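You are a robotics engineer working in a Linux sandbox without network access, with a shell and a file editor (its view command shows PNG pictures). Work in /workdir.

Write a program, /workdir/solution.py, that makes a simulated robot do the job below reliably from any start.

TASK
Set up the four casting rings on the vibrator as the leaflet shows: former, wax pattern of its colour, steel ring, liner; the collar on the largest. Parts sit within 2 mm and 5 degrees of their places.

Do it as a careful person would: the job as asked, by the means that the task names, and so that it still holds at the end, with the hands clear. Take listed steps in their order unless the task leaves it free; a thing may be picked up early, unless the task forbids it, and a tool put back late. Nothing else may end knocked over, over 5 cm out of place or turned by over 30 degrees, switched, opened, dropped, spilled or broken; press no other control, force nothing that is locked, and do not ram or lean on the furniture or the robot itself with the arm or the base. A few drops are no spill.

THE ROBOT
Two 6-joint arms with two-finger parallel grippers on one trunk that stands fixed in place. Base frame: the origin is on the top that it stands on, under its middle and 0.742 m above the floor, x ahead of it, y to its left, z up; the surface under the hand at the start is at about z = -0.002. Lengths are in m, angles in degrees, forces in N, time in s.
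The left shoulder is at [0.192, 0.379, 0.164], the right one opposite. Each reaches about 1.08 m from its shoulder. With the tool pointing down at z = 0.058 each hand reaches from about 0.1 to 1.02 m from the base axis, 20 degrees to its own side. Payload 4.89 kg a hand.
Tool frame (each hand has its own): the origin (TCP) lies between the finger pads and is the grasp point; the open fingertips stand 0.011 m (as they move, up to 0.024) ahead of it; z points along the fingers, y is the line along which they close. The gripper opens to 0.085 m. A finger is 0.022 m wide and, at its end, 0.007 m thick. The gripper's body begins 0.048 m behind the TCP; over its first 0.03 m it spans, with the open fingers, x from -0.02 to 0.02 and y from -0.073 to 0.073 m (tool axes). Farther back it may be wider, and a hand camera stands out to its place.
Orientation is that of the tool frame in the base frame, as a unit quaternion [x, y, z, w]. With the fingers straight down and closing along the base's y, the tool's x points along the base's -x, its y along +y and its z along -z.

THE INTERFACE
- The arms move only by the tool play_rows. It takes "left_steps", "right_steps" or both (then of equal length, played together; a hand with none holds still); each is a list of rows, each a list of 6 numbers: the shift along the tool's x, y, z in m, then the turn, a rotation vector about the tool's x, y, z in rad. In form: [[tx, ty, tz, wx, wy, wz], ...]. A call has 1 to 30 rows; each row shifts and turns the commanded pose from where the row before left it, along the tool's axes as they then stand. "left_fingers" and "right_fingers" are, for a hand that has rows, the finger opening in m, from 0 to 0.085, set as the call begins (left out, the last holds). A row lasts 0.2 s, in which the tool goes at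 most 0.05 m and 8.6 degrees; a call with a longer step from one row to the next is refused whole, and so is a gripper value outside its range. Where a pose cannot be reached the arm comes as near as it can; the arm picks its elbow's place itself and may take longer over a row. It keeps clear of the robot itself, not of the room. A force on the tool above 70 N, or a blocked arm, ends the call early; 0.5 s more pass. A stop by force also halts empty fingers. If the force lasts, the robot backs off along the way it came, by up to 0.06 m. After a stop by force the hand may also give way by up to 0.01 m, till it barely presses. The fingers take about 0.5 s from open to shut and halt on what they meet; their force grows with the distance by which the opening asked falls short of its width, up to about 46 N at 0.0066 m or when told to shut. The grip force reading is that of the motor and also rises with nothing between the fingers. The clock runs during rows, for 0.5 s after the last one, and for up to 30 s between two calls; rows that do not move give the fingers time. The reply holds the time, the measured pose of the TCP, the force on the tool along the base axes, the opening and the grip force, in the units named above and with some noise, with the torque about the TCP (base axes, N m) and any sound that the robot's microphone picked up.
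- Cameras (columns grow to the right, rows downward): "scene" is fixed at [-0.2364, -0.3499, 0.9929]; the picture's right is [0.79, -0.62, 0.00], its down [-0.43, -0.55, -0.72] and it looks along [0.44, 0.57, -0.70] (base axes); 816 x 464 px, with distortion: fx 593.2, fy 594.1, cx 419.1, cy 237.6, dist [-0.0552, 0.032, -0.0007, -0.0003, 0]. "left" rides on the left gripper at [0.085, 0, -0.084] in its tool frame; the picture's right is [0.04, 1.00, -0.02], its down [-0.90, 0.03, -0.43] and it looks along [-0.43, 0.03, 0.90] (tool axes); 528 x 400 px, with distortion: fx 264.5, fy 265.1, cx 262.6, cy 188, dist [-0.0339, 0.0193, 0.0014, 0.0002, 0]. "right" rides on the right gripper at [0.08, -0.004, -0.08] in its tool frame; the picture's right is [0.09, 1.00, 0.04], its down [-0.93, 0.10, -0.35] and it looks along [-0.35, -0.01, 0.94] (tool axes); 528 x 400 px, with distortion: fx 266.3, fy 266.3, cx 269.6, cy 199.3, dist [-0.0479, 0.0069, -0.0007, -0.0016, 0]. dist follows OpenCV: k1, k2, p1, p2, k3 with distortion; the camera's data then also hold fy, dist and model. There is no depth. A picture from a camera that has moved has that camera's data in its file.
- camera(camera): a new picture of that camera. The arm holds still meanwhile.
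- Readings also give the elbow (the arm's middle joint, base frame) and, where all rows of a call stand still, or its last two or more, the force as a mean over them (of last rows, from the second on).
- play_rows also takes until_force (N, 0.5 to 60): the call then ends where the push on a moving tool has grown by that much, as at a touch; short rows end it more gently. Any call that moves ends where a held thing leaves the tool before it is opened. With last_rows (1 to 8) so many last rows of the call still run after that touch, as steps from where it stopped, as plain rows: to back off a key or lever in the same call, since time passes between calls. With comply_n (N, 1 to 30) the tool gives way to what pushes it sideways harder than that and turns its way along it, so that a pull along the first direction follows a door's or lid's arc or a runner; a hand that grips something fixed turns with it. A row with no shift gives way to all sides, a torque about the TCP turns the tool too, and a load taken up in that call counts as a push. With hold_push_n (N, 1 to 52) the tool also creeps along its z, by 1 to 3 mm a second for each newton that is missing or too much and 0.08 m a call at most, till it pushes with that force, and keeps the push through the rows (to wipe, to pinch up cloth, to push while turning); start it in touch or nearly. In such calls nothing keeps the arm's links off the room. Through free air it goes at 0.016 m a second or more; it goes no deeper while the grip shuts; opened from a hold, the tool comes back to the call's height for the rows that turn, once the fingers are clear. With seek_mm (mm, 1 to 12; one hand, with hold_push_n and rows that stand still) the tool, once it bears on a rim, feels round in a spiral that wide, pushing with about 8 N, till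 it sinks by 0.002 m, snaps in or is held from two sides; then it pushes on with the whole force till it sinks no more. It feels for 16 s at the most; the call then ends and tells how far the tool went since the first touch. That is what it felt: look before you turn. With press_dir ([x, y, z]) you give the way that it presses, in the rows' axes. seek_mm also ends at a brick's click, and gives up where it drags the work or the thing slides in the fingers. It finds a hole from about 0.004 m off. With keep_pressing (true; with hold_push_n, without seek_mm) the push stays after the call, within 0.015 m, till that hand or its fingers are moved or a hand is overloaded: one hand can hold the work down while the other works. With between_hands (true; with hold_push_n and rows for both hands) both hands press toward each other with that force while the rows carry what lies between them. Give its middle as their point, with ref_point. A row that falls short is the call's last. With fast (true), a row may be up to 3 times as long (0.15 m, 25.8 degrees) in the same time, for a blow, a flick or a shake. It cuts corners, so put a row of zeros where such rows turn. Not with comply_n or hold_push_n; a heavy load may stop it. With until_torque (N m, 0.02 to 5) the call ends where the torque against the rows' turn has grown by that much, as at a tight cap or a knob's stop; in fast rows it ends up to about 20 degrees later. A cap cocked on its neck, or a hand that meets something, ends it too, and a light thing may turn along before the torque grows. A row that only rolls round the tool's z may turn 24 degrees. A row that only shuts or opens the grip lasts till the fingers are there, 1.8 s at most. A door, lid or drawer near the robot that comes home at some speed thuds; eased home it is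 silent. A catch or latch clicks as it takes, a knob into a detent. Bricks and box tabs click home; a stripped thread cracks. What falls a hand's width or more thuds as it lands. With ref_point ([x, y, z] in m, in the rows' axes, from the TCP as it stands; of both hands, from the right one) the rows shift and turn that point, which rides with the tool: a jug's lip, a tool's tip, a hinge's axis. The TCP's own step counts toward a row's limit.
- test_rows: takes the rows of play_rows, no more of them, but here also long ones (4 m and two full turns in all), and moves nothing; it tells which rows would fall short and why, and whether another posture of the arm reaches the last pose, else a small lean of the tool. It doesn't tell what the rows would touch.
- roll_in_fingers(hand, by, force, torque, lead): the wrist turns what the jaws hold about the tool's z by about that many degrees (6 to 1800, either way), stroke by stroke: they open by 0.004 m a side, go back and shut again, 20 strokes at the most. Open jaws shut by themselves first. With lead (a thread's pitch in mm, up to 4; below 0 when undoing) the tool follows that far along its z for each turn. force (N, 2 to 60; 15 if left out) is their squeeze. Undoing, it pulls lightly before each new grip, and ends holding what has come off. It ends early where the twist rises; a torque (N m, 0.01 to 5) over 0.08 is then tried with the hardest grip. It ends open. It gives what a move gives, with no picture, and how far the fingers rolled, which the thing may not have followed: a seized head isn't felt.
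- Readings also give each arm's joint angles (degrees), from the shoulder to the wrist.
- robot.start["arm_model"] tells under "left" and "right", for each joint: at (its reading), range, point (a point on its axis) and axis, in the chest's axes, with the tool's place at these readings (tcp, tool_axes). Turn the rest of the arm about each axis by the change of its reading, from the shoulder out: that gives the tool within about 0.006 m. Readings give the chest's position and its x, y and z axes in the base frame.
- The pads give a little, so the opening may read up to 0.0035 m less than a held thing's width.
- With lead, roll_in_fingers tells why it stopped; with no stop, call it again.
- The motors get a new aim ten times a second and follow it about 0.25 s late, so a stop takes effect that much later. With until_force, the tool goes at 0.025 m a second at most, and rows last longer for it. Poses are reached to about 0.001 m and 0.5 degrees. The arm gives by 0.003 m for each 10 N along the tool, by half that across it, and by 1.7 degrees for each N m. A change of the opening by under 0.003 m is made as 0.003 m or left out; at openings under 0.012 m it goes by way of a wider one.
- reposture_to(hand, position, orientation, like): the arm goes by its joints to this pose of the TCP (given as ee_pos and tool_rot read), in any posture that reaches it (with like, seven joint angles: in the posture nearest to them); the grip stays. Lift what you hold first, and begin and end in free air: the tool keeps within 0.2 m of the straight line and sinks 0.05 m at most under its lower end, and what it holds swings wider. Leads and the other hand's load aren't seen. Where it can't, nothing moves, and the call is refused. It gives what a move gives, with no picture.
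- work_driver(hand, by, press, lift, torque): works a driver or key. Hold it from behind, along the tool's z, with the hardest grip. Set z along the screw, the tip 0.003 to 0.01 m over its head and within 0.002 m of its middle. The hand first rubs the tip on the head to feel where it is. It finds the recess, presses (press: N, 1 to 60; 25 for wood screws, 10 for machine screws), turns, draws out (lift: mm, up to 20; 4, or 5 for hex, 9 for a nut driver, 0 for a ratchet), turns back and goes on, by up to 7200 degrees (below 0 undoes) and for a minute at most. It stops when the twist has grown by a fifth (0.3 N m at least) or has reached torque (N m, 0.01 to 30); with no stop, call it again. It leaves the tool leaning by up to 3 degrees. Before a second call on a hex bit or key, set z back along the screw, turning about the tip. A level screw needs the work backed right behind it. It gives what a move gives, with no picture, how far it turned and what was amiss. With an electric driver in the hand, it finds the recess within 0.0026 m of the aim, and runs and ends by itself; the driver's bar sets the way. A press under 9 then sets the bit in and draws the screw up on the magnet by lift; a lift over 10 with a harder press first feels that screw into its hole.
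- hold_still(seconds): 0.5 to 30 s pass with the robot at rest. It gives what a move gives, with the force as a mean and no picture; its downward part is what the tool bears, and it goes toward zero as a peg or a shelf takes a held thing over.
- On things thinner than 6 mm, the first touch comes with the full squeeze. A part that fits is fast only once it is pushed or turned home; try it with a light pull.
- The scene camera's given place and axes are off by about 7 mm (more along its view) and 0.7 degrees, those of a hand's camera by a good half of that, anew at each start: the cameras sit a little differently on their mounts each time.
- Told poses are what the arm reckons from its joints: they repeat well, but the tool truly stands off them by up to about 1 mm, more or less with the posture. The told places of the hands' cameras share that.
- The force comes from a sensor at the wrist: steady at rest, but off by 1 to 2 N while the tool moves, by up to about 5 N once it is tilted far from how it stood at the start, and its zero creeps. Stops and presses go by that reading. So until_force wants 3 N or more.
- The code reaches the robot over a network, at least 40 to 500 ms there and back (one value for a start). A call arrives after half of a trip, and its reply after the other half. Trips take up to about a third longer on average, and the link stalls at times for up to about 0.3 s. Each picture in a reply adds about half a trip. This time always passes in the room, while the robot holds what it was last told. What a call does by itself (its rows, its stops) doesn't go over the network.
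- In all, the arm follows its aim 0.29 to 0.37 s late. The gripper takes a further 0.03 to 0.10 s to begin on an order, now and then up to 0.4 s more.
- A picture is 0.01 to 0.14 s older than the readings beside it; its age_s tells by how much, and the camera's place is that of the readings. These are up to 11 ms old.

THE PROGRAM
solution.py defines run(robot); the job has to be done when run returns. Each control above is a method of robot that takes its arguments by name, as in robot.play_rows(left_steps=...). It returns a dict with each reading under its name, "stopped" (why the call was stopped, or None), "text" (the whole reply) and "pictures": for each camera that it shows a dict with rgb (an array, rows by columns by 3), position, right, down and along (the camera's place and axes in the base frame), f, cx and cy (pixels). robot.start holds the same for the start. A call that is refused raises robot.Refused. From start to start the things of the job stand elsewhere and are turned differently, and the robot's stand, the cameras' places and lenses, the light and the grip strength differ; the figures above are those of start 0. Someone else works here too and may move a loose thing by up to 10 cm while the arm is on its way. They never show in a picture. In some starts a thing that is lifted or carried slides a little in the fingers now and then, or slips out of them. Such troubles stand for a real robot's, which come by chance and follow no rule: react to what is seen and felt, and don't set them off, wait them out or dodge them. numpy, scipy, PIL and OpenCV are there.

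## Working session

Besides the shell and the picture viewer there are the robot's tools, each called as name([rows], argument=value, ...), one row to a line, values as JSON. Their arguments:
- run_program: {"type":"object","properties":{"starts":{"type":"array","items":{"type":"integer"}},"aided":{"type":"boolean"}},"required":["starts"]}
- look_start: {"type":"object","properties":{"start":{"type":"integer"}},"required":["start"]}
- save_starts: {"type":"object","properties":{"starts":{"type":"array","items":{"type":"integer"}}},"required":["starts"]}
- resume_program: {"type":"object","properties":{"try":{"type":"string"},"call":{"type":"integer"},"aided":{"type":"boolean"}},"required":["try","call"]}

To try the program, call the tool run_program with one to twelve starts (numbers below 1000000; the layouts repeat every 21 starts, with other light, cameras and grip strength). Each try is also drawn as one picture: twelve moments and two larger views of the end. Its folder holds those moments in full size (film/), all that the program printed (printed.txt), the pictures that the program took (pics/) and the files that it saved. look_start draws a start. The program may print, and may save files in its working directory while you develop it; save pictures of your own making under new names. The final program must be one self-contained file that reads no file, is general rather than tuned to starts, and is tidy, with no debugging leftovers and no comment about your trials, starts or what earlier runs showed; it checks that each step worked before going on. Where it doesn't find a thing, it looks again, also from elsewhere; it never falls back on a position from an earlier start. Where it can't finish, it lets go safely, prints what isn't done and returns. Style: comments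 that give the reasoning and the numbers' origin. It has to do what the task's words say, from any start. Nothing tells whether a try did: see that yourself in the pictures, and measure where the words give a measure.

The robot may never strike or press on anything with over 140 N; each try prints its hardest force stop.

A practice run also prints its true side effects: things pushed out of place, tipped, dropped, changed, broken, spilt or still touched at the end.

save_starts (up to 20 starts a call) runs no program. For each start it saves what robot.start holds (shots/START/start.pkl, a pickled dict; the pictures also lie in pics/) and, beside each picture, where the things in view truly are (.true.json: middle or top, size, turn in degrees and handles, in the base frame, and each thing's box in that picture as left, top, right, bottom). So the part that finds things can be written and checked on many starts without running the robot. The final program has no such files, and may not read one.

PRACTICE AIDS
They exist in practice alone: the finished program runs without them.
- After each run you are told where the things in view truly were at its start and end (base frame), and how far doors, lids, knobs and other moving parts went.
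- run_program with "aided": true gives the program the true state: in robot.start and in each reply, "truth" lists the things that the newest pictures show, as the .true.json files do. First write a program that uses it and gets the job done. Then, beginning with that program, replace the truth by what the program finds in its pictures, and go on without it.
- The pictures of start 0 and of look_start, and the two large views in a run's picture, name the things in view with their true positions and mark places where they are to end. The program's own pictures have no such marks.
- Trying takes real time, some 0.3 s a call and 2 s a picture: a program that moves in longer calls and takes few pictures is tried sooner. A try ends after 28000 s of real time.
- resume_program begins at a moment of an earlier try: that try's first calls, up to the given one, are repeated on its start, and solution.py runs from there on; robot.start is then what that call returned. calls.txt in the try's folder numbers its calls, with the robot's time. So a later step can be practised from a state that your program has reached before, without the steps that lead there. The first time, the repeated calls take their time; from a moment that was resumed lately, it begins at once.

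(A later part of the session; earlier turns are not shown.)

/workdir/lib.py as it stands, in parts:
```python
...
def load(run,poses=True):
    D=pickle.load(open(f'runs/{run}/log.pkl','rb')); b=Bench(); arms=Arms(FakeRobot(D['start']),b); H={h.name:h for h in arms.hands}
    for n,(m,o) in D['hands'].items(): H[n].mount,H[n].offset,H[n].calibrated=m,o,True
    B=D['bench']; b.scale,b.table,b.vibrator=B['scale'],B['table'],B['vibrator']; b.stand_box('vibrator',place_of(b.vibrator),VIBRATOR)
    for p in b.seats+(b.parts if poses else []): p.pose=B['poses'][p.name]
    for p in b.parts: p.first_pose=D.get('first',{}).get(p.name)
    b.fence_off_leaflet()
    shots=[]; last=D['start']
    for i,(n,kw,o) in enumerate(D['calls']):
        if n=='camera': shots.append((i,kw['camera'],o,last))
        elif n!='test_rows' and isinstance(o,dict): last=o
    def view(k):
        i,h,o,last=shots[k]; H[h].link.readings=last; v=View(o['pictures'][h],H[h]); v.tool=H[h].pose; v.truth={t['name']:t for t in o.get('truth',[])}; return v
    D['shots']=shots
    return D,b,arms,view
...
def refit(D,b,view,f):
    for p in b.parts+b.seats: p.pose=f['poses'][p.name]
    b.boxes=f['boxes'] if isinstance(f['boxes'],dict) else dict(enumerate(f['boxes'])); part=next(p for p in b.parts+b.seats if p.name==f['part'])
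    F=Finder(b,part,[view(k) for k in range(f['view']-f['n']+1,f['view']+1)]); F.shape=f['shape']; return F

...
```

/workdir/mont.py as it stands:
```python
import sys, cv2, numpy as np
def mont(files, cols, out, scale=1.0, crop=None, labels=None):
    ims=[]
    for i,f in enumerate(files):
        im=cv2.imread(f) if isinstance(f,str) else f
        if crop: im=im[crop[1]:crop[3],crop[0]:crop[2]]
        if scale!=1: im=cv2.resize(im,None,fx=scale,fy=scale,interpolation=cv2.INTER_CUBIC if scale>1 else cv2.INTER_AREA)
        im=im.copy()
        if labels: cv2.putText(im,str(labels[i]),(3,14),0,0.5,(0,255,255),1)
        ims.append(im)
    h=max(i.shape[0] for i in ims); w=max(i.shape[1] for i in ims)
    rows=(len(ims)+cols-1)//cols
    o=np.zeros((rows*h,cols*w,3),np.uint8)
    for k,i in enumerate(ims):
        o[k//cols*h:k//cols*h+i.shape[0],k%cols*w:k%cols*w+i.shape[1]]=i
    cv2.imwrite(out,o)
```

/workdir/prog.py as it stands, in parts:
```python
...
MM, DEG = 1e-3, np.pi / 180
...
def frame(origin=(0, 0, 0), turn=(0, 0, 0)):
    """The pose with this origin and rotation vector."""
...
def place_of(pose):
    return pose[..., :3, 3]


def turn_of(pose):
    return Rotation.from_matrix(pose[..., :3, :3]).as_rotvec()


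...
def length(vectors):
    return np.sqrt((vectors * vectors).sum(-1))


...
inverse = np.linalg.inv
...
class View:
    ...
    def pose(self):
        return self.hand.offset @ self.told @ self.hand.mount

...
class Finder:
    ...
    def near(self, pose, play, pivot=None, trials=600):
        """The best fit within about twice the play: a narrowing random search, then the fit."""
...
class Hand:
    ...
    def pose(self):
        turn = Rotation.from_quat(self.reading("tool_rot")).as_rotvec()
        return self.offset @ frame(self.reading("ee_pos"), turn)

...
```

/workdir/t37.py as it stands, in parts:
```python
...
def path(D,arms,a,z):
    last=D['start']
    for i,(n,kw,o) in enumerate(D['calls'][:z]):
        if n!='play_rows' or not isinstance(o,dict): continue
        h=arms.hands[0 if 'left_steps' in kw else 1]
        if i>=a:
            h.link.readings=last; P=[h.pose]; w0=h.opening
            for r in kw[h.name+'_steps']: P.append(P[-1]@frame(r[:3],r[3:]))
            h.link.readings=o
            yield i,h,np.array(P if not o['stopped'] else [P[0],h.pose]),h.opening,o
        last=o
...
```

View /workdir/tmp/m.png

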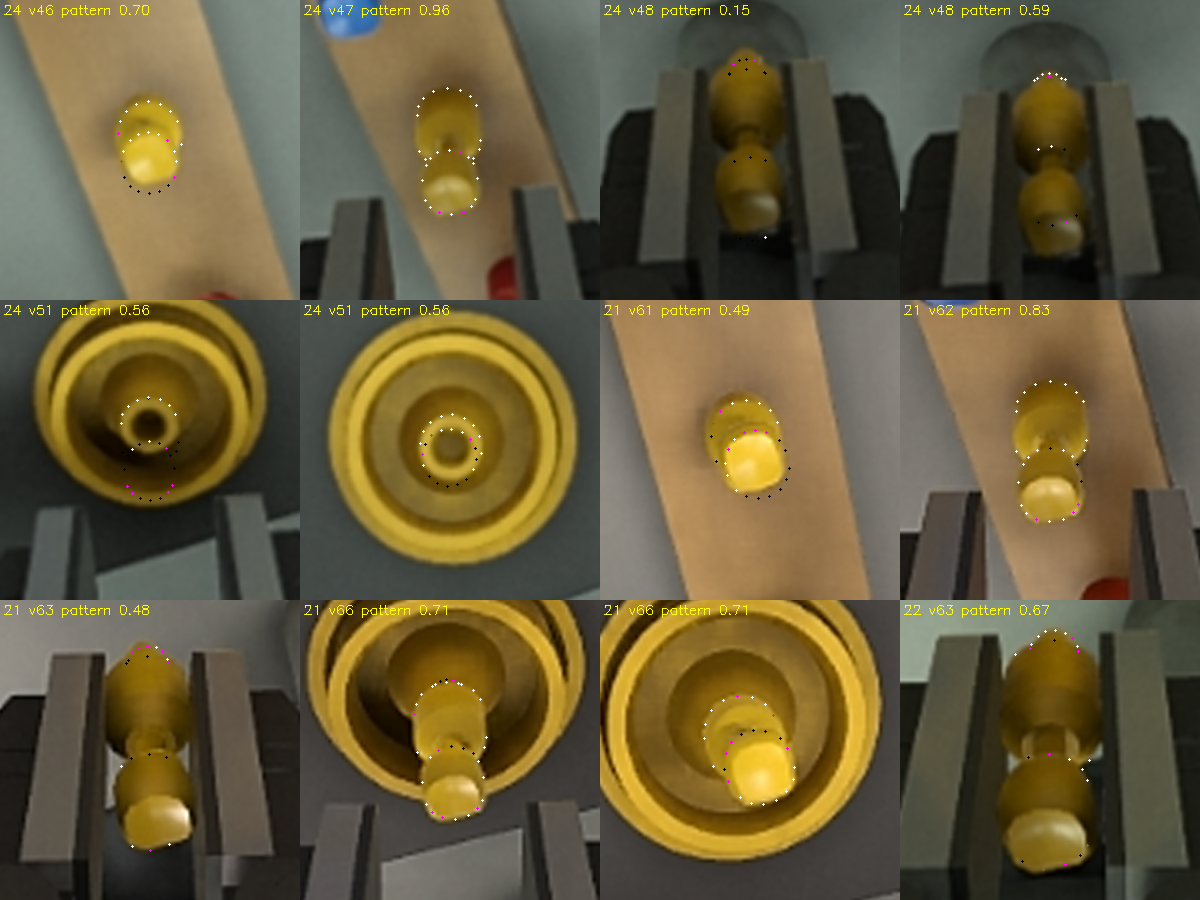

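```bash
cd /workdir && export OMP_NUM_THREADS=1 && cat > t40.py <<'E'
from lib import *
# joint pick pose and the in-hand ladder, for patterns
for run in sys.argv[1:]:
    D,b,arms,view=load(run); fs=D['fits']
    for i,f in enumerate(fs):
        if 'pattern' in f['part'] and f['pivot'] is not None and fs[i-1]['pivot'] is None and fs[i-1]['part']==f['part'] and fs[i-2]['part']==f['part'] and fs[i-2]['n']==1:
            a,c=fs[i-2],fs[i-1]
            F=refit(D,b,view,c); F.views=[view(a['view']),view(c['view'])]
            j=F.near(a['got'],c['play']); d=place_of(j.pose)-place_of(a['got'])
            tool0=F.views[1].tool
            G=refit(D,b,view,f); tool=G.views[0].tool
            dx=(tool0[:3,:3].T@d)*[1,0,1]; pose=frame(tool[:3,:3]@dx)@f['pose']
            plays=np.repeat([MM,DEG],3)*[[0.4,0.4,0.1,0.7,0.5,0.7],[0.2,0.4,4,0.7,0.7,1],[4,0.4,4,1.5,7,2]]
            out=[]
            for p,t in zip(plays,(150,1000,3000)):
                s=G.near(pose,p,f['pivot'],t); m=inverse(f['pivot'])@s.pose@inverse(pose)@f['pivot']
                out.append(f"{s.match:.2f}[{m[0,3]*1e3:.1f} {m[2,3]*1e3:.1f} {turn_of(m)[1]/DEG:.0f}]")
            print(run[-2:],f['part'].split()[1][:3],f"j {j.match:.2f} d1 {length(d)*1e3:.1f} d2 {length(place_of(j.pose)-place_of(c['got']))*1e3:.1f} dS {length(place_of(j.pose)-place_of(a['pose']))*1e3:.1f} | old {f['match']:.2f} seen {s.seen:.2f}",*out)
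E
(python3 t40.py 019_start2{1,2,3,4,5,6} > tmp/a.txt & python3 t40.py 019_start{27,29,31,32,34,37} > tmp/b.txt; wait); cat tmp/a.txt tmp/b.txt | sort -k2,2 -s
```

```text
21 blu j 0.74 d1 0.3 d2 0.4 dS 0.4 | old 0.63 seen 0.71 0.70[0.2 0.0 0] 0.71[-0.0 0.5 0] 0.71[-0.5 1.2 0]
22 blu j 0.69 d1 0.4 d2 0.5 dS 0.4 | old 0.61 seen 0.73 0.71[0.3 0.0 0] 0.71[0.0 0.4 0] 0.71[0.0 0.4 0]
23 blu j 0.89 d1 0.0 d2 0.0 dS 0.1 | old 0.51 seen 0.69 0.56[0.4 0.0 -0] 0.58[-0.0 0.6 -0] 0.56[-0.0 0.6 1]
24 blu j 0.90 d1 0.0 d2 0.0 dS 0.4 | old 0.64 seen 0.71 0.77[0.6 0.0 -0] 0.76[0.0 0.9 0] 0.78[0.3 0.6 0]
25 blu j 0.87 d1 0.1 d2 0.1 dS 0.5 | old 0.71 seen 0.73 0.71[0.3 0.0 -0] 0.71[0.0 0.4 -0] 0.71[0.5 -0.2 0]
26 blu j 0.89 d1 0.1 d2 0.1 dS 0.1 | old 0.78 seen 0.73 0.78[0.3 0.0 0] 0.78[0.0 0.3 0] 0.78[0.5 -0.1 0]
27 blu j 0.70 d1 0.2 d2 0.7 dS 0.1 | old 0.31 seen 0.72 0.61[0.7 0.0 0] 0.60[0.0 1.1 0] 0.62[1.3 -0.4 1]
29 blu j 0.86 d1 0.1 d2 0.1 dS 0.5 | old 0.77 seen 0.70 0.76[0.2 0.0 0] 0.77[-0.0 0.2 0] 0.75[-0.3 0.5 -0]
31 blu j 0.86 d1 0.2 d2 0.2 dS 0.3 | old 0.61 seen 0.70 0.68[0.5 0.0 -0] 0.68[0.0 0.7 -0] 0.67[-0.2 1.0 -0]
32 blu j 0.91 d1 0.2 d2 0.3 dS 0.5 | old 0.76 seen 0.70 0.78[0.2 -0.0 -0] 0.78[0.1 0.2 -0] 0.77[1.0 -0.9 0]
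34 blu j 0.92 d1 0.1 d2 0.1 dS 0.1 | old 0.64 seen 0.69 0.72[0.6 0.0 -0] 0.72[0.0 0.7 -0] 0.72[0.2 0.5 -0]
37 blu j 0.80 d1 0.2 d2 0.4 dS 0.3 | old 0.40 seen 0.72 0.73[0.8 0.1 0] 0.69[0.0 1.1 -0] 0.69[0.1 0.9 0]
21 gre j 0.72 d1 0.0 d2 0.1 dS 0.1 | old 0.68 seen 0.77 0.73[0.3 0.0 0] 0.75[0.0 0.4 0] 0.75[0.5 -0.2 0]
22 gre j 0.55 d1 0.4 d2 0.3 dS 0.6 | old 0.69 seen 0.76 0.71[0.1 0.0 -0] 0.71[0.0 0.1 -0] 0.73[0.6 -0.6 0]
23 gre j 0.77 d1 0.1 d2 0.1 dS 0.4 | old 0.54 seen 0.78 0.53[0.2 0.0 0] 0.58[-0.0 0.4 0] 0.57[0.2 0.3 1]
24 gre j 0.78 d1 0.1 d2 0.1 dS 0.2 | old 0.59 seen 0.76 0.59[-0.2 -0.0 -0] 0.59[-0.0 -0.2 -0] 0.57[-1.8 1.2 -2]
25 gre j 0.72 d1 0.1 d2 0.0 dS 0.5 | old 0.70 seen 0.76 0.77[-0.4 -0.0 0] 0.76[0.0 -0.6 0] 0.76[0.1 -0.7 0]
26 gre j 0.79 d1 0.1 d2 0.1 dS 0.2 | old 0.71 seen 0.73 0.75[0.1 0.0 0] 0.76[-0.0 0.4 1] 0.81[0.7 -0.8 2]
27 gre j 0.66 d1 0.2 d2 0.3 dS 0.3 | old 0.59 seen 0.76 0.58[-0.1 -0.0 0] 0.59[-0.0 -0.1 0] 0.55[-1.2 0.9 -1]
29 gre j 0.72 d1 0.1 d2 0.0 dS 0.6 | old 0.51 seen 0.79 0.55[-0.4 -0.0 -0] 0.50[-0.0 -0.5 -0] 0.52[-1.9 1.1 -1]
31 gre j 0.64 d1 0.0 d2 0.1 dS 0.1 | old 0.69 seen 0.75 0.73[0.2 0.0 0] 0.76[0.0 0.3 0] 0.78[1.6 -1.6 1]
32 gre j 0.81 d1 0.1 d2 0.1 dS 0.6 | old 0.58 seen 0.73 0.60[0.2 0.0 0] 0.64[-0.0 0.6 0] 0.62[0.3 0.2 1]
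34 gre j 0.73 d1 0.1 d2 0.1 dS 0.2 | old 0.84 seen 0.76 0.82[0.2 0.0 0] 0.80[0.0 0.3 0] 0.87[2.0 -2.0 1]
37 gre j 0.74 d1 0.1 d2 0.2 dS 1.0 | old 0.45 seen 0.76 0.43[-0.4 -0.0 0] 0.43[-0.0 -0.4 0] 0.52[0.8 -0.7 3]
21 red j 0.61 d1 0.2 d2 0.2 dS 0.2 | old 0.68 seen 0.70 0.72[0.1 0.0 0] 0.72[0.0 0.1 0] 0.74[0.8 -0.7 1]
22 red j 0.66 d1 0.1 d2 0.1 dS 0.2 | old 0.54 seen 0.68 0.70[0.5 0.0 0] 0.67[-0.0 0.8 0] 0.67[-0.0 0.9 0]
23 red j 0.78 d1 0.1 d2 0.3 dS 0.3 | old 0.64 seen 0.70 0.65[0.0 0.0 0] 0.65[-0.0 0.1 0] 0.65[-0.6 0.9 0]
24 red j 0.82 d1 0.1 d2 0.1 dS 0.2 | old 0.69 seen 0.67 0.71[0.1 0.0 0] 0.72[-0.0 0.2 0] 0.70[-0.3 0.5 -0]
25 red j 0.70 d1 0.1 d2 0.1 dS 0.3 | old 0.74 seen 0.66 0.74[0.1 0.0 0] 0.73[0.0 0.1 0] 0.77[0.5 -0.4 0]
26 red j 0.76 d1 0.2 d2 0.1 dS 0.5 | old 0.73 seen 0.72 0.78[0.6 0.0 0] 0.72[0.1 1.0 -0] 0.78[1.6 -1.5 1]
27 red j 0.55 d1 0.3 d2 0.4 dS 0.1 | old 0.44 seen 0.68 0.68[0.5 0.0 0] 0.66[-0.0 0.7 0] 0.67[0.1 0.5 1]
29 red j 0.69 d1 0.1 d2 0.1 dS 0.3 | old 0.69 seen 0.70 0.69[0.1 -0.0 0] 0.69[0.0 0.1 0] 0.71[0.8 -0.9 0]
31 red j 0.81 d1 0.1 d2 0.2 dS 0.2 | old 0.71 seen 0.66 0.70[0.2 0.0 0] 0.71[0.0 0.2 0] 0.72[0.5 -0.3 1]
32 red j 0.71 d1 0.4 d2 0.1 dS 0.4 | old 0.63 seen 0.67 0.74[0.2 0.0 -0] 0.73[0.0 0.3 -0] 0.70[0.8 -0.6 0]
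34 red j 0.83 d1 0.1 d2 0.2 dS 0.3 | old 0.69 seen 0.67 0.68[0.2 0.0 0] 0.71[0.0 0.2 -0] 0.70[1.1 -1.0 0]
37 red j 0.64 d1 0.2 d2 0.1 dS 0.1 | old 0.72 seen 0.73 0.74[0.1 -0.0 0] 0.74[0.1 0.1 0] 0.78[1.0 -1.2 1]
21 yel j 0.65 d1 1.3 d2 0.2 dS 0.6 | old 0.48 seen 0.44 0.64[0.2 0.0 0] 0.64[-0.0 0.4 0] 0.67[-0.3 0.8 -0]
22 yel j 0.65 d1 0.2 d2 0.1 dS 1.0 | old 0.67 seen 0.55 0.70[0.0 0.0 0] 0.70[-0.0 0.1 0] 0.62[-1.4 -0.7 -8]
23 yel j 0.70 d1 0.1 d2 0.1 dS 0.5 | old 0.79 seen 0.44 0.80[0.1 0.0 0] 0.81[-0.0 0.3 -0] 0.87[-1.3 2.0 -1]
24 yel j 0.72 d1 1.7 d2 0.1 dS 0.3 | old 0.15 seen 0.42 0.80[-0.1 0.0 -0] 0.82[-0.0 0.0 0] 0.60[-0.4 -1.6 -8]
25 yel j 0.73 d1 0.3 d2 0.1 dS 0.8 | old 0.70 seen 0.47 0.70[0.2 0.0 0] 0.73[-0.0 0.4 0] 0.75[5.1 -0.0 -16]
26 yel j 0.81 d1 0.2 d2 0.2 dS 0.5 | old 0.81 seen 0.44 0.82[0.1 0.0 0] 0.83[-0.0 0.2 0] 0.84[-0.2 0.3 1]
27 yel j 0.63 d1 0.4 d2 0.1 dS 0.4 | old 0.70 seen 0.55 0.78[-0.1 -0.0 0] 0.77[-0.0 -0.1 0] 0.54[2.2 -4.4 -10]
29 yel j 0.64 d1 0.5 d2 0.1 dS 0.6 | old 0.41 seen 0.44 0.69[-0.2 -0.0 -0] 0.68[-0.0 -0.3 -0] 0.72[-1.7 1.9 -2]
31 yel j 0.73 d1 0.3 d2 0.2 dS 0.6 | old 0.67 seen 0.40 0.68[-0.1 -0.0 0] 0.69[-0.0 -0.0 0] 0.75[4.1 0.4 -16]
32 yel j 0.69 d1 0.1 d2 0.1 dS 1.0 | old 0.79 seen 0.44 0.79[-0.2 -0.0 0] 0.77[-0.0 -0.3 0] 0.84[-1.5 1.7 -0]
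34 yel j 0.81 d1 0.2 d2 0.1 dS 0.4 | old 0.66 seen 0.50 0.85[0.4 0.0 0] 0.84[-0.0 0.5 0] 0.79[1.4 -1.3 1]
37 yel j 0.61 d1 0.8 d2 0.1 dS 0.6 | old 0.19 seen 0.50 0.68[-0.1 0.0 0] 0.63[-0.0 -0.1 0] 0.73[-1.3 1.4 -1]
```

```bash
cd /workdir && export OMP_NUM_THREADS=1 && cat > t41.py <<'E'
from lib import *
R={}
for run in sys.argv[1:]:
    D,b,arms,view=load(run); fs=D['fits']; seen=set()
    for i,f in enumerate(fs):
        if 'pattern' not in f['part'] and f['pivot'] is not None and fs[i-1]['pivot'] is None and fs[i-1]['part']==f['part'] and fs[i-2]['part']==f['part'] and fs[i-2]['n']==1 and f['part'] not in seen:
            a,c=fs[i-2],fs[i-1]; seen.add(f['part'])
            F=refit(D,b,view,c); F.views=[view(a['view']),view(c['view'])]
            j=F.near(a['got'],c['play'],trials=100); d=place_of(j.pose)-place_of(a['got'])
            tool0=F.views[1].tool
            G=refit(D,b,view,f); tool=G.views[0].tool
            dx=(tool0[:3,:3].T@d)*[1,0,1]; row=[]
            for pose in (f['pose'],frame(tool[:3,:3]@dx)@f['pose']):
                s=G.near(pose,np.repeat([MM,DEG],3)*[0.4,0.4,0.1,0.7,0.3,0.7],f['pivot'],150); m=inverse(f['pivot'])@s.pose@inverse(pose)@f['pivot']
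                row+=[s.match,m[0,3]*1e3]
            if row[0]>.4: R.setdefault(f['part'].split()[-1],[]).append([f['match']]+row+[length(d)*1e3])
for k,v in R.items(): v=np.array(v); print(k,len(v),'mean',v.mean(0).round(2),'sd',v.std(0).round(2),'min',v.min(0).round(2),'max',v.max(0).round(2))
E
(python3 t41.py 019_start2{1,2,3,4,5,6} > tmp/a.txt & python3 t41.py 019_start{27,29,31,32,34,37} > tmp/b.txt; wait); cat tmp/a.txt tmp/b.txt | sort -k1,1 -s
```

```text
collar 6 mean [ 0.98  0.98 -0.1   0.98 -0.09  0.12] sd [0.01 0.01 0.19 0.01 0.17 0.07] min [ 0.95  0.96 -0.37  0.96 -0.34  0.05] max [0.99 0.99 0.2  0.99 0.16 0.26]
collar 6 mean [ 0.97  0.97 -0.08  0.97 -0.11  0.11] sd [0.01 0.01 0.27 0.01 0.3  0.09] min [ 0.95  0.96 -0.37  0.95 -0.49  0.04] max [0.98 1.   0.48 1.   0.48 0.31]
former 21 mean [ 0.71  0.82 -0.46  0.81 -0.46  0.13] sd [0.24 0.12 0.37 0.14 0.34 0.08] min [ 0.23  0.41 -1.04  0.31 -1.08  0.03] max [0.92 0.93 0.2  0.93 0.16 0.32]
former 22 mean [ 0.82  0.84 -0.25  0.84 -0.29  0.12] sd [0.1  0.09 0.3  0.08 0.27 0.07] min [ 0.59  0.64 -0.64  0.64 -0.66  0.01] max [0.98 0.99 0.55 0.99 0.39 0.33]
liner 24 mean [0.94 0.94 0.08 0.94 0.04 0.11] sd [0.04 0.05 0.3  0.05 0.26 0.05] min [ 0.85  0.81 -0.67  0.81 -0.61  0.02] max [1.   1.   0.51 1.   0.42 0.21]
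liner 23 mean [0.88 0.92 0.26 0.92 0.21 0.17] sd [0.1  0.06 0.25 0.06 0.22 0.12] min [ 0.63  0.75 -0.17  0.75 -0.25  0.02] max [1.   1.   0.67 1.   0.65 0.51]
ring 23 mean [ 0.91  0.91  0.05  0.91 -0.    0.12] sd [0.05 0.05 0.26 0.05 0.23 0.05] min [ 0.76  0.76 -0.55  0.77 -0.4   0.04] max [0.99 0.99 0.59 0.99 0.48 0.24]
ring 23 mean [0.9  0.92 0.1  0.92 0.06 0.12] sd [0.11 0.05 0.3  0.05 0.27 0.05] min [ 0.42  0.83 -0.51  0.83 -0.56  0.02] max [1.   1.   0.82 1.   0.69 0.22]
```

```bash
cd /workdir && grep -E "^==|insert|^The|SEARCH|LOOSE" runs/019_start26/out.txt | cut -c1-130; sed -n 1,12p runs/019_start26/out.txt | cut -c1-130
```

```text
== mini yellow former right w 40.1 tilt 0 pinch 0 lean 0->0 yaw 113->113 call 103 t 221.5
  insert True #0 height -0.5 mouth 5.0 stops []
== small green former left w 46.7 tilt 0 pinch 0 lean 0->0 yaw -37->-37 call 139 t 281.5
  insert True #0 height -0.4 mouth 5.0 stops [('row 5 ', 0.0802)]
== medium blue former right w 53.2 tilt 16 pinch 4 lean 0->0 yaw 158->158 call 418 t 351.7
  insert True #0 height -0.5 mouth 5.0 stops []
== large red former right w 59.7 tilt 0 pinch 0 lean 0->0 yaw 68->68 call 453 t 521.5
  insert True #0 height 2.3 mouth 5.0 stops []
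== mini yellow pattern left w 11.2 tilt 0 pinch 0 lean 0->0 yaw -22->-22 call 489 t 582.8
  insert True #0 height -0.3 mouth 8.2 stops []
== small green pattern left w 19.1 tilt 16 pinch 0 lean 0->0 yaw -10->-7 call 534 t 654.5
  insert True #0 height -0.1 mouth 8.2 stops []
== medium blue pattern left w 19.0 tilt 0 pinch 0 lean 0->0 yaw -7->-7 call 567 t 700.6
  insert True #0 height -0.6 mouth 8.2 stops []
== large red pattern left w 21.2 tilt 8 pinch 0 lean 0->0 yaw 38->38 call 606 t 762.5
  insert True #0 height -0.0 mouth 8.2 stops [('row 6 ', 0.1053)]
== mini steel ring left w 31.4 tilt 0 pinch 0 lean 0->0 yaw -7->-7 call 640 t 815.9
  insert True #0 height 0.2 mouth 9.4 stops [('row 7 ', 0.1095)]
== small steel ring left w 38.0 tilt 16 pinch 0 lean 0->0 yaw 113->113 call 678 t 908.6
  insert True #0 height 0.5 mouth 9.4 stops [('row 7 ', 0.1119)]
== medium steel ring left w 44.5 tilt 0 pinch 0 lean 0->0 yaw 83->83 call 714 t 972.7
  insert True #0 height 0.2 mouth 9.4 stops [('row 7 ', 0.1144)]
== large steel ring left w 51.0 tilt 0 pinch 0 lean 0->0 yaw 113->113 call 748 t 1026.0
  insert True #0 height 0.5 mouth 9.4 stops [('row 7 ', 0.1169)]
== mini white liner left w 27.1 tilt 0 pinch 0 lean 0->0 yaw -37->-37 call 782 t 1079.5
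  insert True #0 height 13.8 mouth 45.9 stops []
== small white liner left w 33.7 tilt 0 pinch 0 lean 0->0 yaw -52->-52 call 817 t 1143.8
  insert True #0 height 13.9 mouth 49.0 stops []
== medium white liner left w 40.2 tilt 0 pinch 0 lean 0->0 yaw -52->-52 call 855 t 1210.7
  insert True #0 height 13.4 mouth 52.0 stops []
== large white liner left w 46.7 tilt 0 pinch 0 lean 0->0 yaw 53->53 call 892 t 1275.6
  insert True #0 height 14.9 mouth 55.1 stops []
== large orange collar left w 7.0 tilt 0 pinch 0 lean 0->0 yaw -112->-112 call 927 t 1344.8
  insert True #0 height 0.4 mouth 8.2 stops []
scale 1.0206 table -0.0074 yaw -7.0 missing []
== mini yellow former right w 40.1 tilt 0 pinch 0 lean 0->0 yaw 113->113 call 103 t 221.5
  see  v22 former m 0.93 [-0.1 -0.   0. ][ 0.  0. -0.]
  see  v23 former m 0.93 [-0.2  0.2  0. ][ 0.  0. -0.]
  close under 6.00 read -4.5 F 8.9
  held v24 former m 0.82 [-0.1 -0.  -0. ][-0.1 -0.2 -0.1]
  see  v24 seat m 1.00 [-0.1 -0.3  0. ][0. 0. 0.]
  held v25 former m 0.79 [ 0.  -0.1  0. ][-0.  -0.1 -0.1]
  held v25 former m 0.79 [-0.  -0.1  0.1][-0.1 -0.3 -0.1]
  held v25 former m 0.79 [-1.5 -0.2  2. ][-0.2  1.2 -0.1]
  insert True #0 height -0.5 mouth 5.0 stops []
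  see  v27 former m 0.88 [-0.1  0.5  0.2][ 0.2 -0.1  0. ]
```

```bash
cd /workdir && export OMP_NUM_THREADS=1 && sed -n '/== small green former/,/== mini yellow pattern/p' runs/019_start26/out.txt | cut -c1-150 | awk '{k=$0; gsub(/[0-9.]+/,"",k); if(k!=p) print; p=k}' | head -60; python3 - <<'E'
from lib import *
D,b,arms,view=load('019_start26')
import collections,re
c=collections.Counter()
for n,kw,o in D['calls'][175:418]:
    h='L' if 'left_steps' in kw else 'R'
    c[(n,h,re.sub(r'[0-9.]+','',o.get('text','')[:150]) if n=='test_rows' else '')]+=1
for k,v in c.most_common(8): print(v,k)
print(place_of(b.vibrator), D['first']['medium blue former'][:3,3])
E
```

```text
== small green former left w 46.7 tilt 0 pinch 0 lean 0->0 yaw -37->-37 call 139 t 281.5
  see  v28 former m 0.94 [-0.3 -0.2  0. ][ 0.  0. -0.]
  see  v29 former m 0.98 [0.3 0.3 0. ][ 0.  0. -0.]
  close under 6.00 read -4.4 F 10.7
  held v30 former m 0.82 [-0.4  0.4 -0.3][-0.   0.2 -0.1]
  see  v30 seat m 0.98 [0.  0.2 0. ][0. 0. 0.]
  held v31 former m 0.82 [-0.1 -0.2 -0.1][-0.   0.   0.1]
  insert True #0 height -0.4 mouth 5.0 stops [('row 5 ', 0.0802)]
  see  v33 former m 0.93 [ 0.5 -0.4 -0. ][0.1 0.  0. ]
  test_rows: right hand would fall short: row 26 (row 26: the arm would meet the other arm; short by 0.007 m and 1.0 degrees; no clear posture reaches
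  test_rows: right hand would fall short: row 29, 30 (row 29: the arm would meet the other arm; short by 0.007 m and 0.0 degrees; no clear posture rea
  test_rows: right hand would fall short: row 26 (row 26: the arm would meet the other arm; short by 0.007 m and 1.0 degrees; no clear posture reaches
  test_rows: right hand would fall short: row 28, 29, 30 (row 28: the arm would meet the other arm; short by 0.006 m and 0.0 degrees; no clear posture
  test_rows: right hand would fall short: row 28, 29 (row 28: the arm would meet the other arm; short by 0.033 m and 0.0 degrees; no clear posture rea
  test_rows: right hand would fall short: row 30 (row 30: the arm would meet the other arm; short by 0.071 m and 0.0 degrees; no clear posture reaches
  test_rows: right hand would fall short: row 29, 30 (row 29: the arm would meet the other arm; short by 0.007 m and 0.0 degrees; no clear posture rea
  test_rows: right hand would fall short: row 26 (row 26: the arm would meet the other arm; short by 0.007 m and 1.0 degrees; no clear posture reaches
  test_rows: right hand would fall short: row 28, 29, 30 (row 28: the arm would meet the other arm; short by 0.006 m and 0.0 degrees; no clear posture
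  test_rows: right hand would fall short: row 28, 29 (row 28: the arm would meet the other arm; short by 0.033 m and 0.0 degrees; no clear posture rea
  test_rows: right hand would fall short: row 30 (row 30: the arm would meet the other arm; short by 0.071 m and 0.0 degrees; no clear posture reaches
  test_rows: right hand would fall short: row 29, 30 (row 29: the arm would meet the other arm; short by 0.007 m and 0.0 degrees; no clear posture rea
  test_rows: right hand would fall short: row 26 (row 26: the arm would meet the other arm; short by 0.007 m and 1.0 degrees; no clear posture reaches
  test_rows: right hand would fall short: row 28, 29, 30 (row 28: the arm would meet the other arm; short by 0.006 m and 0.0 degrees; no clear posture
  test_rows: right hand would fall short: row 28, 29 (row 28: the arm would meet the other arm; short by 0.033 m and 0.0 degrees; no clear posture rea
  test_rows: right hand would fall short: row 30 (row 30: the arm would meet the other arm; short by 0.071 m and 0.0 degrees; no clear posture reaches
  test_rows: right hand would fall short: row 29, 30 (row 29: the arm would meet the other arm; short by 0.007 m and 0.0 degrees; no clear posture rea
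  test_rows: right hand would fall short: row 26 (row 26: the arm would meet the other arm; short by 0.007 m and 1.0 degrees; no clear posture reaches
  test_rows: right hand would fall short: row 28, 29, 30 (row 28: the arm would meet the other arm; short by 0.006 m and 0.0 degrees; no clear posture
  test_rows: right hand would fall short: row 28, 29 (row 28: the arm would meet the other arm; short by 0.033 m and 0.0 degrees; no clear posture rea
  test_rows: right hand would fall short: row 30 (row 30: the arm would meet the other arm; short by 0.071 m and 0.0 degrees; no clear posture reaches
  test_rows: right hand would fall short: row 29, 30 (row 29: the arm would meet the other arm; short by 0.007 m and 0.0 degrees; no clear posture rea
  test_rows: right hand would fall short: row 26 (row 26: the arm would meet the other arm; short by 0.007 m and 1.0 degrees; no clear posture reaches
  test_rows: right hand would fall short: row 28, 29, 30 (row 28: the arm would meet the other arm; short by 0.006 m and 0.0 degrees; no clear posture
  test_rows: right hand would fall short: row 28, 29 (row 28: the arm would meet the other arm; short by 0.033 m and 0.0 degrees; no clear posture rea
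  test_rows: right hand would fall short: row 30 (row 30: the arm would meet the other arm; short by 0.071 m and 0.0 degrees; no clear posture reaches
  test_rows: right hand would fall short: row 29, 30 (row 29: the arm would meet the other arm; short by 0.008 m and 0.0 degrees; no clear posture rea
  test_rows: right hand would fall short: row 26, 28, 29 (row 26: the arm would meet the other arm; short by 0.007 m and 1.0 degrees; no clear posture
  test_rows: right hand would fall short: row 29, 30 (row 29: the arm would meet the other arm; short by 0.007 m and 0.0 degrees; no clear posture rea
  test_rows: right hand would fall short: row 26, 28, 29 (row 26: the arm would meet the other arm; short by 0.005 m and 1.0 degrees; no clear posture
  test_rows: right hand would fall short: row 29, 30 (row 29: the arm would meet the other arm; short by 0.006 m and 0.0 degrees; no clear posture rea
  test_rows: right hand would fall short: row 30 (row 30: the arm would meet the other arm; short by 0.071 m and 0.0 degrees; no clear posture reaches
  test_rows: right hand would fall short: row 29, 30 (row 29: the arm would meet the other arm; short by 0.007 m and 0.0 degrees; no clear posture rea
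  test_rows: right hand would fall short: row 26 (row 26: the arm would meet the other arm; short by 0.007 m and 1.0 degrees; no clear posture reaches
  test_rows: right hand would fall short: row 28, 29, 30 (row 28: the arm would meet the other arm; short by 0.006 m and 0.0 degrees; no clear posture
  test_rows: right hand would fall short: row 28, 29 (row 28: the arm would meet the other arm; short by 0.033 m and 0.0 degrees; no clear posture rea
  test_rows: right hand would fall short: row 30 (row 30: the arm would meet the other arm; short by 0.071 m and 0.0 degrees; no clear posture reaches
  test_rows: right hand would fall short: row 29, 30 (row 29: the arm would meet the other arm; short by 0.007 m and 0.0 degrees; no clear posture rea
  test_rows: right hand would fall short: row 26 (row 26: the arm would meet the other arm; short by 0.007 m and 1.0 degrees; no clear posture reaches
  test_rows: right hand would fall short: row 28, 29, 30 (row 28: the arm would meet the other arm; short by 0.006 m and 0.0 degrees; no clear posture
  test_rows: right hand would fall short: row 28, 29 (row 28: the arm would meet the other arm; short by 0.033 m and 0.0 degrees; no clear posture rea
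  test_rows: right hand would fall short: row 30 (row 30: the arm would meet the other arm; short by 0.071 m and 0.0 degrees; no clear posture reaches
  test_rows: right hand would fall short: row 29, 30 (row 29: the arm would meet the other arm; short by 0.005 m and 0.0 degrees; no clear posture rea
  test_rows: right hand would fall short: row 28, 29, 30 (row 28: the arm would meet the other arm; short by 0.005 m and 0.0 degrees; no clear posture
  test_rows: right hand would fall short: row 28, 29 (row 28: the arm would meet the other arm; short by 0.029 m and 0.0 degrees; no clear posture rea
  test_rows: right hand would fall short: row 30 (row 30: the arm would meet the other arm; short by 0.06 m and 0.0 degrees; no clear posture reaches 
  test_rows: right hand would fall short: row 28, 29 (row 28: the arm would meet the other arm; short by 0.033 m and 0.0 degrees; no clear posture rea
  test_rows: right hand would fall short: row 30 (row 30: the arm would meet the other arm; short by 0.067 m and 0.0 degrees; no clear posture reaches
  test_rows: right hand would fall short: row 29, 30 (row 29: the arm would meet the other arm; short by 0.008 m and 0.0 degrees; no clear posture rea
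  test_rows: right hand would fall short: row 26, 28, 29 (row 26: the arm would meet the other arm; short by 0.007 m and 1.0 degrees; no clear posture
  test_rows: right hand would fall short: row 29, 30 (row 29: the arm would meet the other arm; short by 0.007 m and 0.0 degrees; no clear posture rea
92 ('test_rows', 'R', 'right hand would fall short: row ,  (row : the arm would meet the other arm; short by  m and  degrees; no clear posture reaches the last')
73 ('test_rows', 'R', 'right hand would fall short: row , ,  (row : the arm would meet the other arm; short by  m and  degrees; no clear posture reaches the ')
68 ('test_rows', 'R', 'right hand would fall short: row  (row : the arm would meet the other arm; short by  m and  degrees; no clear posture reaches the last pos')
7 ('test_rows', 'R', 'right hand would fall short: row  (row : the arm would meet the other arm; short by  m and  degrees; no clear posture reaches the last pose')
3 ('test_rows', 'R', 'every row is in reach')
[ 0.33  0.25 -0.01] [ 0.17  0.39 -0.01]
```

```bash
cd /workdir && grep -v test_rows runs/019_start26/out.txt | sed -n '/== large red former/,/== mini yellow pattern/p' | cut -c1-100; for d in runs/019_*; do grep -E "^==|insert " $d/out.txt | awk -v r=${d#*start} '/^==/{n=$2" "$4} /insert/{ if (n !~ /liner/ && ($5>1.0 || $5<-1.5)) print r, n, $0}' | cut -c1-110 | uniq | head -5; done
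```

```text
== large red former right w 59.7 tilt 0 pinch 0 lean 0->0 yaw 68->68 call 453 t 521.5
  see  v40 former m 0.93 [-0.4 -0.2  0. ][ 0.  0. -0.]
  see  v41 former m 0.97 [-0.1 -0.   0. ][ 0.  0. -0.]
  close under 6.00 read -6.5 F 7.0
  held v42 former m 0.56 [-0.3  0.1 -0.2][ 0.1 -0.1  0. ]
  held v42 former m 0.65 [-0.   0.3 -0.9][ 0.6 -0.6 -0. ]
  held v42 former m 0.69 [-1.6  0.1  1.4][ 0.4  1.  -0.3]
  see  v42 seat m 1.00 [-0.3  0.2  0. ][0. 0. 0.]
  held v43 former m 0.52 [-0.3 -0.2 -0.2][-0.1 -0.1 -0.1]
  held v43 former m 0.61 [-0.  -0.2 -0.9][ 0.4 -0.5  0. ]
  held v43 former m 0.75 [-2.6 -0.5  2.6][-0.   2.2 -0. ]
  insert True #0 height 2.3 mouth 5.0 stops []
  see  v45 former m 0.95 [0.1 0.1 0. ][ 0.1 -0.  -0. ]
== mini yellow pattern left w 11.2 tilt 0 pinch 0 lean 0->0 yaw -22->-22 call 489 t 582.8
21 mini pattern   insert True #0 height -5.5 mouth 8.5 stops []
24 medium former   insert True #0 height 1.1 mouth 5.0 stops [('row 5 ', 0.0827)]
24 mini pattern   insert True #0 height 2.6 mouth 8.1 stops [('row 6 ', 0.1085), ('row 2 ', 0.1082)]
25 medium former   insert True #0 height 2.3 mouth 4.6 stops [('row 4 ', 0.0802), ('row 2 ', 0.0802)]
26 large former   insert True #0 height 2.3 mouth 5.0 stops []
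27 medium former   insert True #0 height 1.1 mouth 4.9 stops [('row 5 ', 0.0803), ('row 1 ', 0.0803)]
31 medium former   insert False #0 height 4.4 mouth 4.5 stops [('row 4 ', 0.0806)]
31 medium former   insert False #1 height 4.6 mouth 4.5 stops [('row 4 ', 0.0808)]
31 medium former   insert False #2 height 4.6 mouth 4.5 stops [('row 5 ', 0.0808)]
31 medium former   insert False #3 height 4.5 mouth 4.5 stops [('row 4 ', 0.0808)]
31 medium former   insert False #4 height 4.6 mouth 4.5 stops [('row 4 ', 0.0808)]
32 mini pattern   insert False #0 height 5.5 mouth 8.1 stops [('row 5 ', 0.1103), ('row 3 ', 0.1099)]
34 medium former   insert True #0 height 1.4 mouth 4.5 stops [('row 4 ', 0.0778), ('row 2 ', 0.0778)]
37 mini former   insert True #0 height 1.5 mouth 4.9 stops [('row 5 ', 0.0804), ('row 2 ', 0.0804)]
37 small former   insert True #0 height 1.4 mouth 4.9 stops [('row 4 ', 0.0785), ('row 2 ', 0.0785)]
37 large former   insert True #0 height 1.4 mouth 4.9 stops [('row 4 ', 0.0759)]
```

```bash
cd /workdir && grep -v test_rows runs/019_start32/out.txt | sed -n '/== mini yellow pattern/,/== small green pattern/p' | cut -c1-100; grep -h -E "^== .* former" runs/019_start{24,25,27,34,37}/out.txt | cut -c1-80
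```

```text
== mini yellow pattern left w 11.2 tilt 0 pinch 0 lean 0->0 yaw 162->162 call 243 t 365.9
  see  v46 pattern m 0.65 [-1.1 -0.3  0. ][ 0.  0. -0.]
  see  v47 pattern m 0.80 [0.1 0.1 0. ][ 0.  0. -0.]
  close under 0.72 read -0.3 F 3.4
  held v48 pattern m 0.79 [-0.  0. -0.][ 0.2  0.1 -0. ]
  held v48 pattern m 0.82 [-0.   0.  -0.4][ 0.4  1.1 -0. ]
  held v48 pattern m 0.83 [-1.3 -0.   1.4][ 0.6  0.1 -0. ]
  see  v48 former m 0.91 [ 0.1 -0.2  0. ][ 0.  0. -0.]
  insert False #0 height 5.5 mouth 8.1 stops [('row 5 ', 0.1103), ('row 3 ', 0.1099)]
  held v49 pattern m 0.79 [-0.   0.1 -0. ][0.2 0.1 0. ]
  held v49 pattern m 0.78 [-0.   0.2 -0.2][ 0.2  0.9 -0. ]
  held v49 pattern m 0.80 [-1.2  0.1  1.3][ 0.5  0.  -0. ]
  see  v49 former m 0.91 [ 0.1 -0.   0. ][ 0.  0. -0.]
  held v50 pattern m 0.66 [-0. -0. -0.][ 0.1 -0.1 -0. ]
  held v50 pattern m 0.62 [ 0.  -0.1  0.2][-0.1 -1.3  0. ]
  held v50 pattern m 0.49 [-10.   -0.2  -6. ][0.3 0.6 0. ]
  insert True #1 height -0.4 mouth 8.1 stops []
  see  v52 pattern m 0.78 [0.5 0.2 0.4][ 0.  -0.5 -0. ]
  see  v52 pattern m 0.76 [0.9 0.2 0.8][ 0.2 -1.2 -0. ]
== small green pattern left w 19.0 tilt 8 pinch 0 lean 0->0 yaw -5->-3 call 296 t 436.1
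== mini yellow former right w 39.9 tilt 8 pinch 0 lean 0->0 yaw -96->-96 call 10
== small green former left w 46.3 tilt 0 pinch 0 lean 0->0 yaw -51->-51 call 139
== medium blue former right w 52.8 tilt 8 pinch 0 lean 0->0 yaw 129->129 call 18
== large red former left w 59.3 tilt 0 pinch 0 lean 0->0 yaw -111->-111 call 226
== mini yellow former right w 37.0 tilt 8 pinch 0 lean 0->0 yaw 159->159 call 10
== small green former left w 43.0 tilt 0 pinch 0 lean 0->0 yaw -111->-111 call 1
== small green former left w 43.0 tilt 0 pinch 0 lean 0->0 yaw -111->-111 call 2
== medium blue former left w 49.0 tilt 16 pinch 0 lean 0->0 yaw 39->39 call 237 
== large red former left w 55.0 tilt 0 pinch 0 lean 0->0 yaw 39->39 call 272 t 4
== mini yellow former left w 39.0 tilt 0 pinch 0 lean 0->0 yaw 72->72 call 100 t
== small green former left w 45.4 tilt 0 pinch 0 lean 0->0 yaw -33->-33 call 136
== medium blue former right w 51.7 tilt 8 pinch 0 lean 0->0 yaw 177->177 call 17
== large red former left w 58.1 tilt 0 pinch 0 lean 0->0 yaw -123->-123 call 214
== large red former left w 58.1 tilt 0 pinch 0 lean 0->0 yaw -78->-78 call 281 t
== mini yellow former left w 36.2 tilt 0 pinch 0 lean 0->0 yaw -97->-97 call 100
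== small green former left w 42.1 tilt 0 pinch 0 lean 0->0 yaw -127->-127 call 1
== medium blue former left w 48.0 tilt 16 pinch 0 lean 0->0 yaw 38->38 call 168 
== large red former left w 53.9 tilt 0 pinch 0 lean 0->0 yaw -37->-37 call 203 t
== mini yellow former left w 39.3 tilt 16 pinch 0 lean 0->0 yaw 63->-27 call 101
== small green former left w 45.7 tilt 8 pinch 0 lean 0->0 yaw -27->-27 call 136
== small green former left w 45.7 tilt 8 pinch 0 lean 0->0 yaw -132->-42 call 20
== medium blue former left w 52.1 tilt 34 pinch -7 lean 0->0 yaw 33->33 call 238
== large red former left w 58.5 tilt 0 pinch 0 lean 0->0 yaw 78->78 call 272 t 4
```

```bash
cd /workdir && cat > t42.py <<'E'
import re,sys,glob
for d in sorted(glob.glob(f'runs/{sys.argv[1]}_*')):
    L=[l for l in open(d+'/out.txt') if not l.startswith('  test_rows')]; i=0; head=''; first=True
    while i<len(L):
        if L[i].startswith('=='): head=' '.join(L[i].split()[2:4]+L[i].split()[7:11]); first=True
        if L[i].startswith('  close'): cl=L[i].strip()[12:]
        if L[i].startswith('  held'):
            v=L[i].split()[1]; g=[]
            while L[i].startswith('  held '+v+' '): g.append(L[i]); i+=1
            m=[float(x.split()[4]) for x in g]; b=0
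            for k in range(1,len(m)):
                if m[k]>m[b]+.15: b=k
            if (b and m[b]>=.45) : print(d[-2:],head,cl,'carry' if L[i].startswith('  see') else 'post',v,m,re.sub(r'\s+',' ',g[b].split(' ',7)[-1]))
        else: i+=1
E
python3 t42.py 019 | grep -v "^31 blue former" | cut -c1-170
```

```text
21 yellow pattern tilt 0 pinch 0 0.33 read -0.1 F 2.6 carry v63 [0.48, 0.56, 0.66] [-0.9 0.1 0.5][-1.7 -0.2 0. ] 
21 yellow pattern tilt 0 pinch 0 0.33 read -0.1 F 2.6 post v64 [0.44, 0.46, 0.69] [-4.2 0. -5.9][ 0.9 -19.6 0.3] 
21 red pattern tilt 0 pinch 0 0.46 read 0.3 F 2.9 post v82 [0.34, 0.57, 0.56] [ 0. -0.1 1.1][0.2 0.9 0.2] 
22 steel ring tilt 8 pinch 0 2.50 read -0.2 F 17.9 post v94 [0.73, 0.95] [-0. -0.2 0.6][0. 0. 0.] 
23 yellow former tilt 8 pinch 0 6.00 read -6.6 F 10.5 carry v24 [0.23, 0.69, 0.68] [-0. 0.1 -1. ][ 0.2 -0.2 0.4] 
23 blue former tilt 16 pinch 4 6.00 read -5.0 F 6.2 carry v36 [0.07, 0.74, 0.8] [ 0. -0.2 -0.4][-0.8 14.7 0.1] 
23 yellow pattern tilt 0 pinch 0 0.33 read -0.0 F 2.4 post v49 [0.44, 0.69, 0.43] [-0. 0.1 -0.5][-0.1 -9.1 -0. ] 
24 yellow former tilt 8 pinch 0 6.00 read -3.9 F 8.6 carry v24 [0.24, 0.89] [-0.1 -0.6 -1.6][-0.4 -0.2 -0.2] 
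24 blue former tilt 8 pinch 0 6.00 read -4.4 F 7.8 post v37 [0.44, 0.91] [-0. 0.1 0.4][ 0.1 -2.8 0. ] 
24 yellow pattern tilt 0 pinch 0 0.72 read -0.3 F 3.4 carry v48 [0.15, 0.59, 0.47] [-0. -0.1 -4.8][-0. -7.7 -0. ] 
25 yellow former tilt 8 pinch 0 6.00 read -6.2 F 14.5 carry v24 [0.23, 0.82] [ 0. 0.1 -1. ][-0.3 -0.7 0. ] 
25 green former tilt 0 pinch 0 6.00 read -3.9 F 11.5 post v30 [0.12, 0.48, 0.48] [ -0. 0.1 -11. ][-0.2 -1.1 -0. ] 
25 red former tilt 0 pinch 0 6.00 read -4.7 F 14.0 carry v55 [0.34, 0.52, 0.45] [ 0. 0.3 -1.2][-0.4 4.4 -0.3] 
25 white liner tilt 0 pinch 0 2.00 read -0.2 F 17.9 post v115 [0.07, 0.98] [-0.1 -0.5 5.1][ 1.1 -1.5 0. ] 
26 blue former tilt 16 pinch 4 6.00 read -4.4 F 7.5 carry v36 [0.29, 0.83] [ 0. -0.1 -0.6][-0.8 6.7 -0.1] 
26 red former tilt 0 pinch 0 6.00 read -6.5 F 7.0 post v43 [0.52, 0.61, 0.75] [-2.6 -0.5 2.6][-0. 2.2 -0. ] 
27 blue pattern tilt 0 pinch 0 0.59 read -0.1 F 3.2 carry v75 [0.31, 0.59, 0.62] [0. 0.1 1.3][-0.1 0.2 0.6] 
27 red pattern tilt 0 pinch 0 0.20 read 0.0 F 2.4 carry v81 [0.44, 0.65, 0.68] [ 0. -0. 0.9][0. 0.4 0.3] 
27 white liner tilt 0 pinch 0 2.00 read 0.1 F 15.8 carry v116 [0.65, 0.99] [-0.1 -0.5 0.7][-0. 0.1 0. ] 
29 yellow pattern tilt 0 pinch 0 0.72 read -0.2 F 2.3 carry v48 [0.41, 0.67, 0.72] [-0. -0.3 -0.8][-0.3 -0.3 -0. ] 
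31 red former tilt 0 pinch 0 6.00 read -3.1 F 17.1 carry v144 [0.11, 0.53, 0.52] [-0. 0. -3.1][-0.5 -0.4 0. ] 
31 red former tilt 0 pinch 0 6.00 read -3.1 F 17.1 post v145 [0.33, 0.5, 0.49] [-0. 0.3 1. ][-0. 0. -0.] 
31 steel ring tilt 0 pinch 0 2.50 read 0.0 F 12.9 carry v198 [0.42, 0.87] [ 0. -0.1 1. ][-0.1 -0.3 0. ] 
32 white liner tilt 8 pinch 0 2.00 read 0.1 F 17.8 carry v102 [0.75, 0.94] [-0.1 0.1 1. ][ 0.1 0.5 -0. ] 
34 yellow pattern tilt 0 pinch 0 0.33 read 0.4 F 5.4 carry v48 [0.66, 0.82] [ 0. -0.1 0.5][-0.1 0.5 -0. ] 
37 green former tilt 8 pinch 0 6.00 read -3.2 F 8.1 carry v45 [0.69, 0.87] [-0. -0.3 1. ][-0. 1.1 0.3] 
37 green former tilt 8 pinch 0 6.00 read -3.2 F 8.1 post v46 [0.44, 0.79, 0.79] [-0.1 0.1 -0.5][ 0.1 -2.7 0.1] 
37 red former tilt 0 pinch 0 6.00 read -4.1 F 4.7 post v58 [0.64, 0.65, 0.81] [-1.7 0.1 1.3][-0. 1.5 0.3] 
37 yellow pattern tilt 0 pinch 0 0.72 read -0.1 F 1.9 carry v63 [0.19, 0.59, 0.73] [-0. -0.3 -1.2][ 0.5 1. -0. ] 
37 blue pattern tilt 0 pinch 0 0.46 read 0.1 F 1.8 carry v75 [0.4, 0.71, 0.69] [ 0. -0.4 1.3][-0.6 -0.1 0.2] 
37 white liner tilt 0 pinch 0 3.00 read -0.6 F 2.1 carry v121 [0.63, 0.92] [-0. -0.3 0.9][ 0.1 0.1 -0. ] 
```

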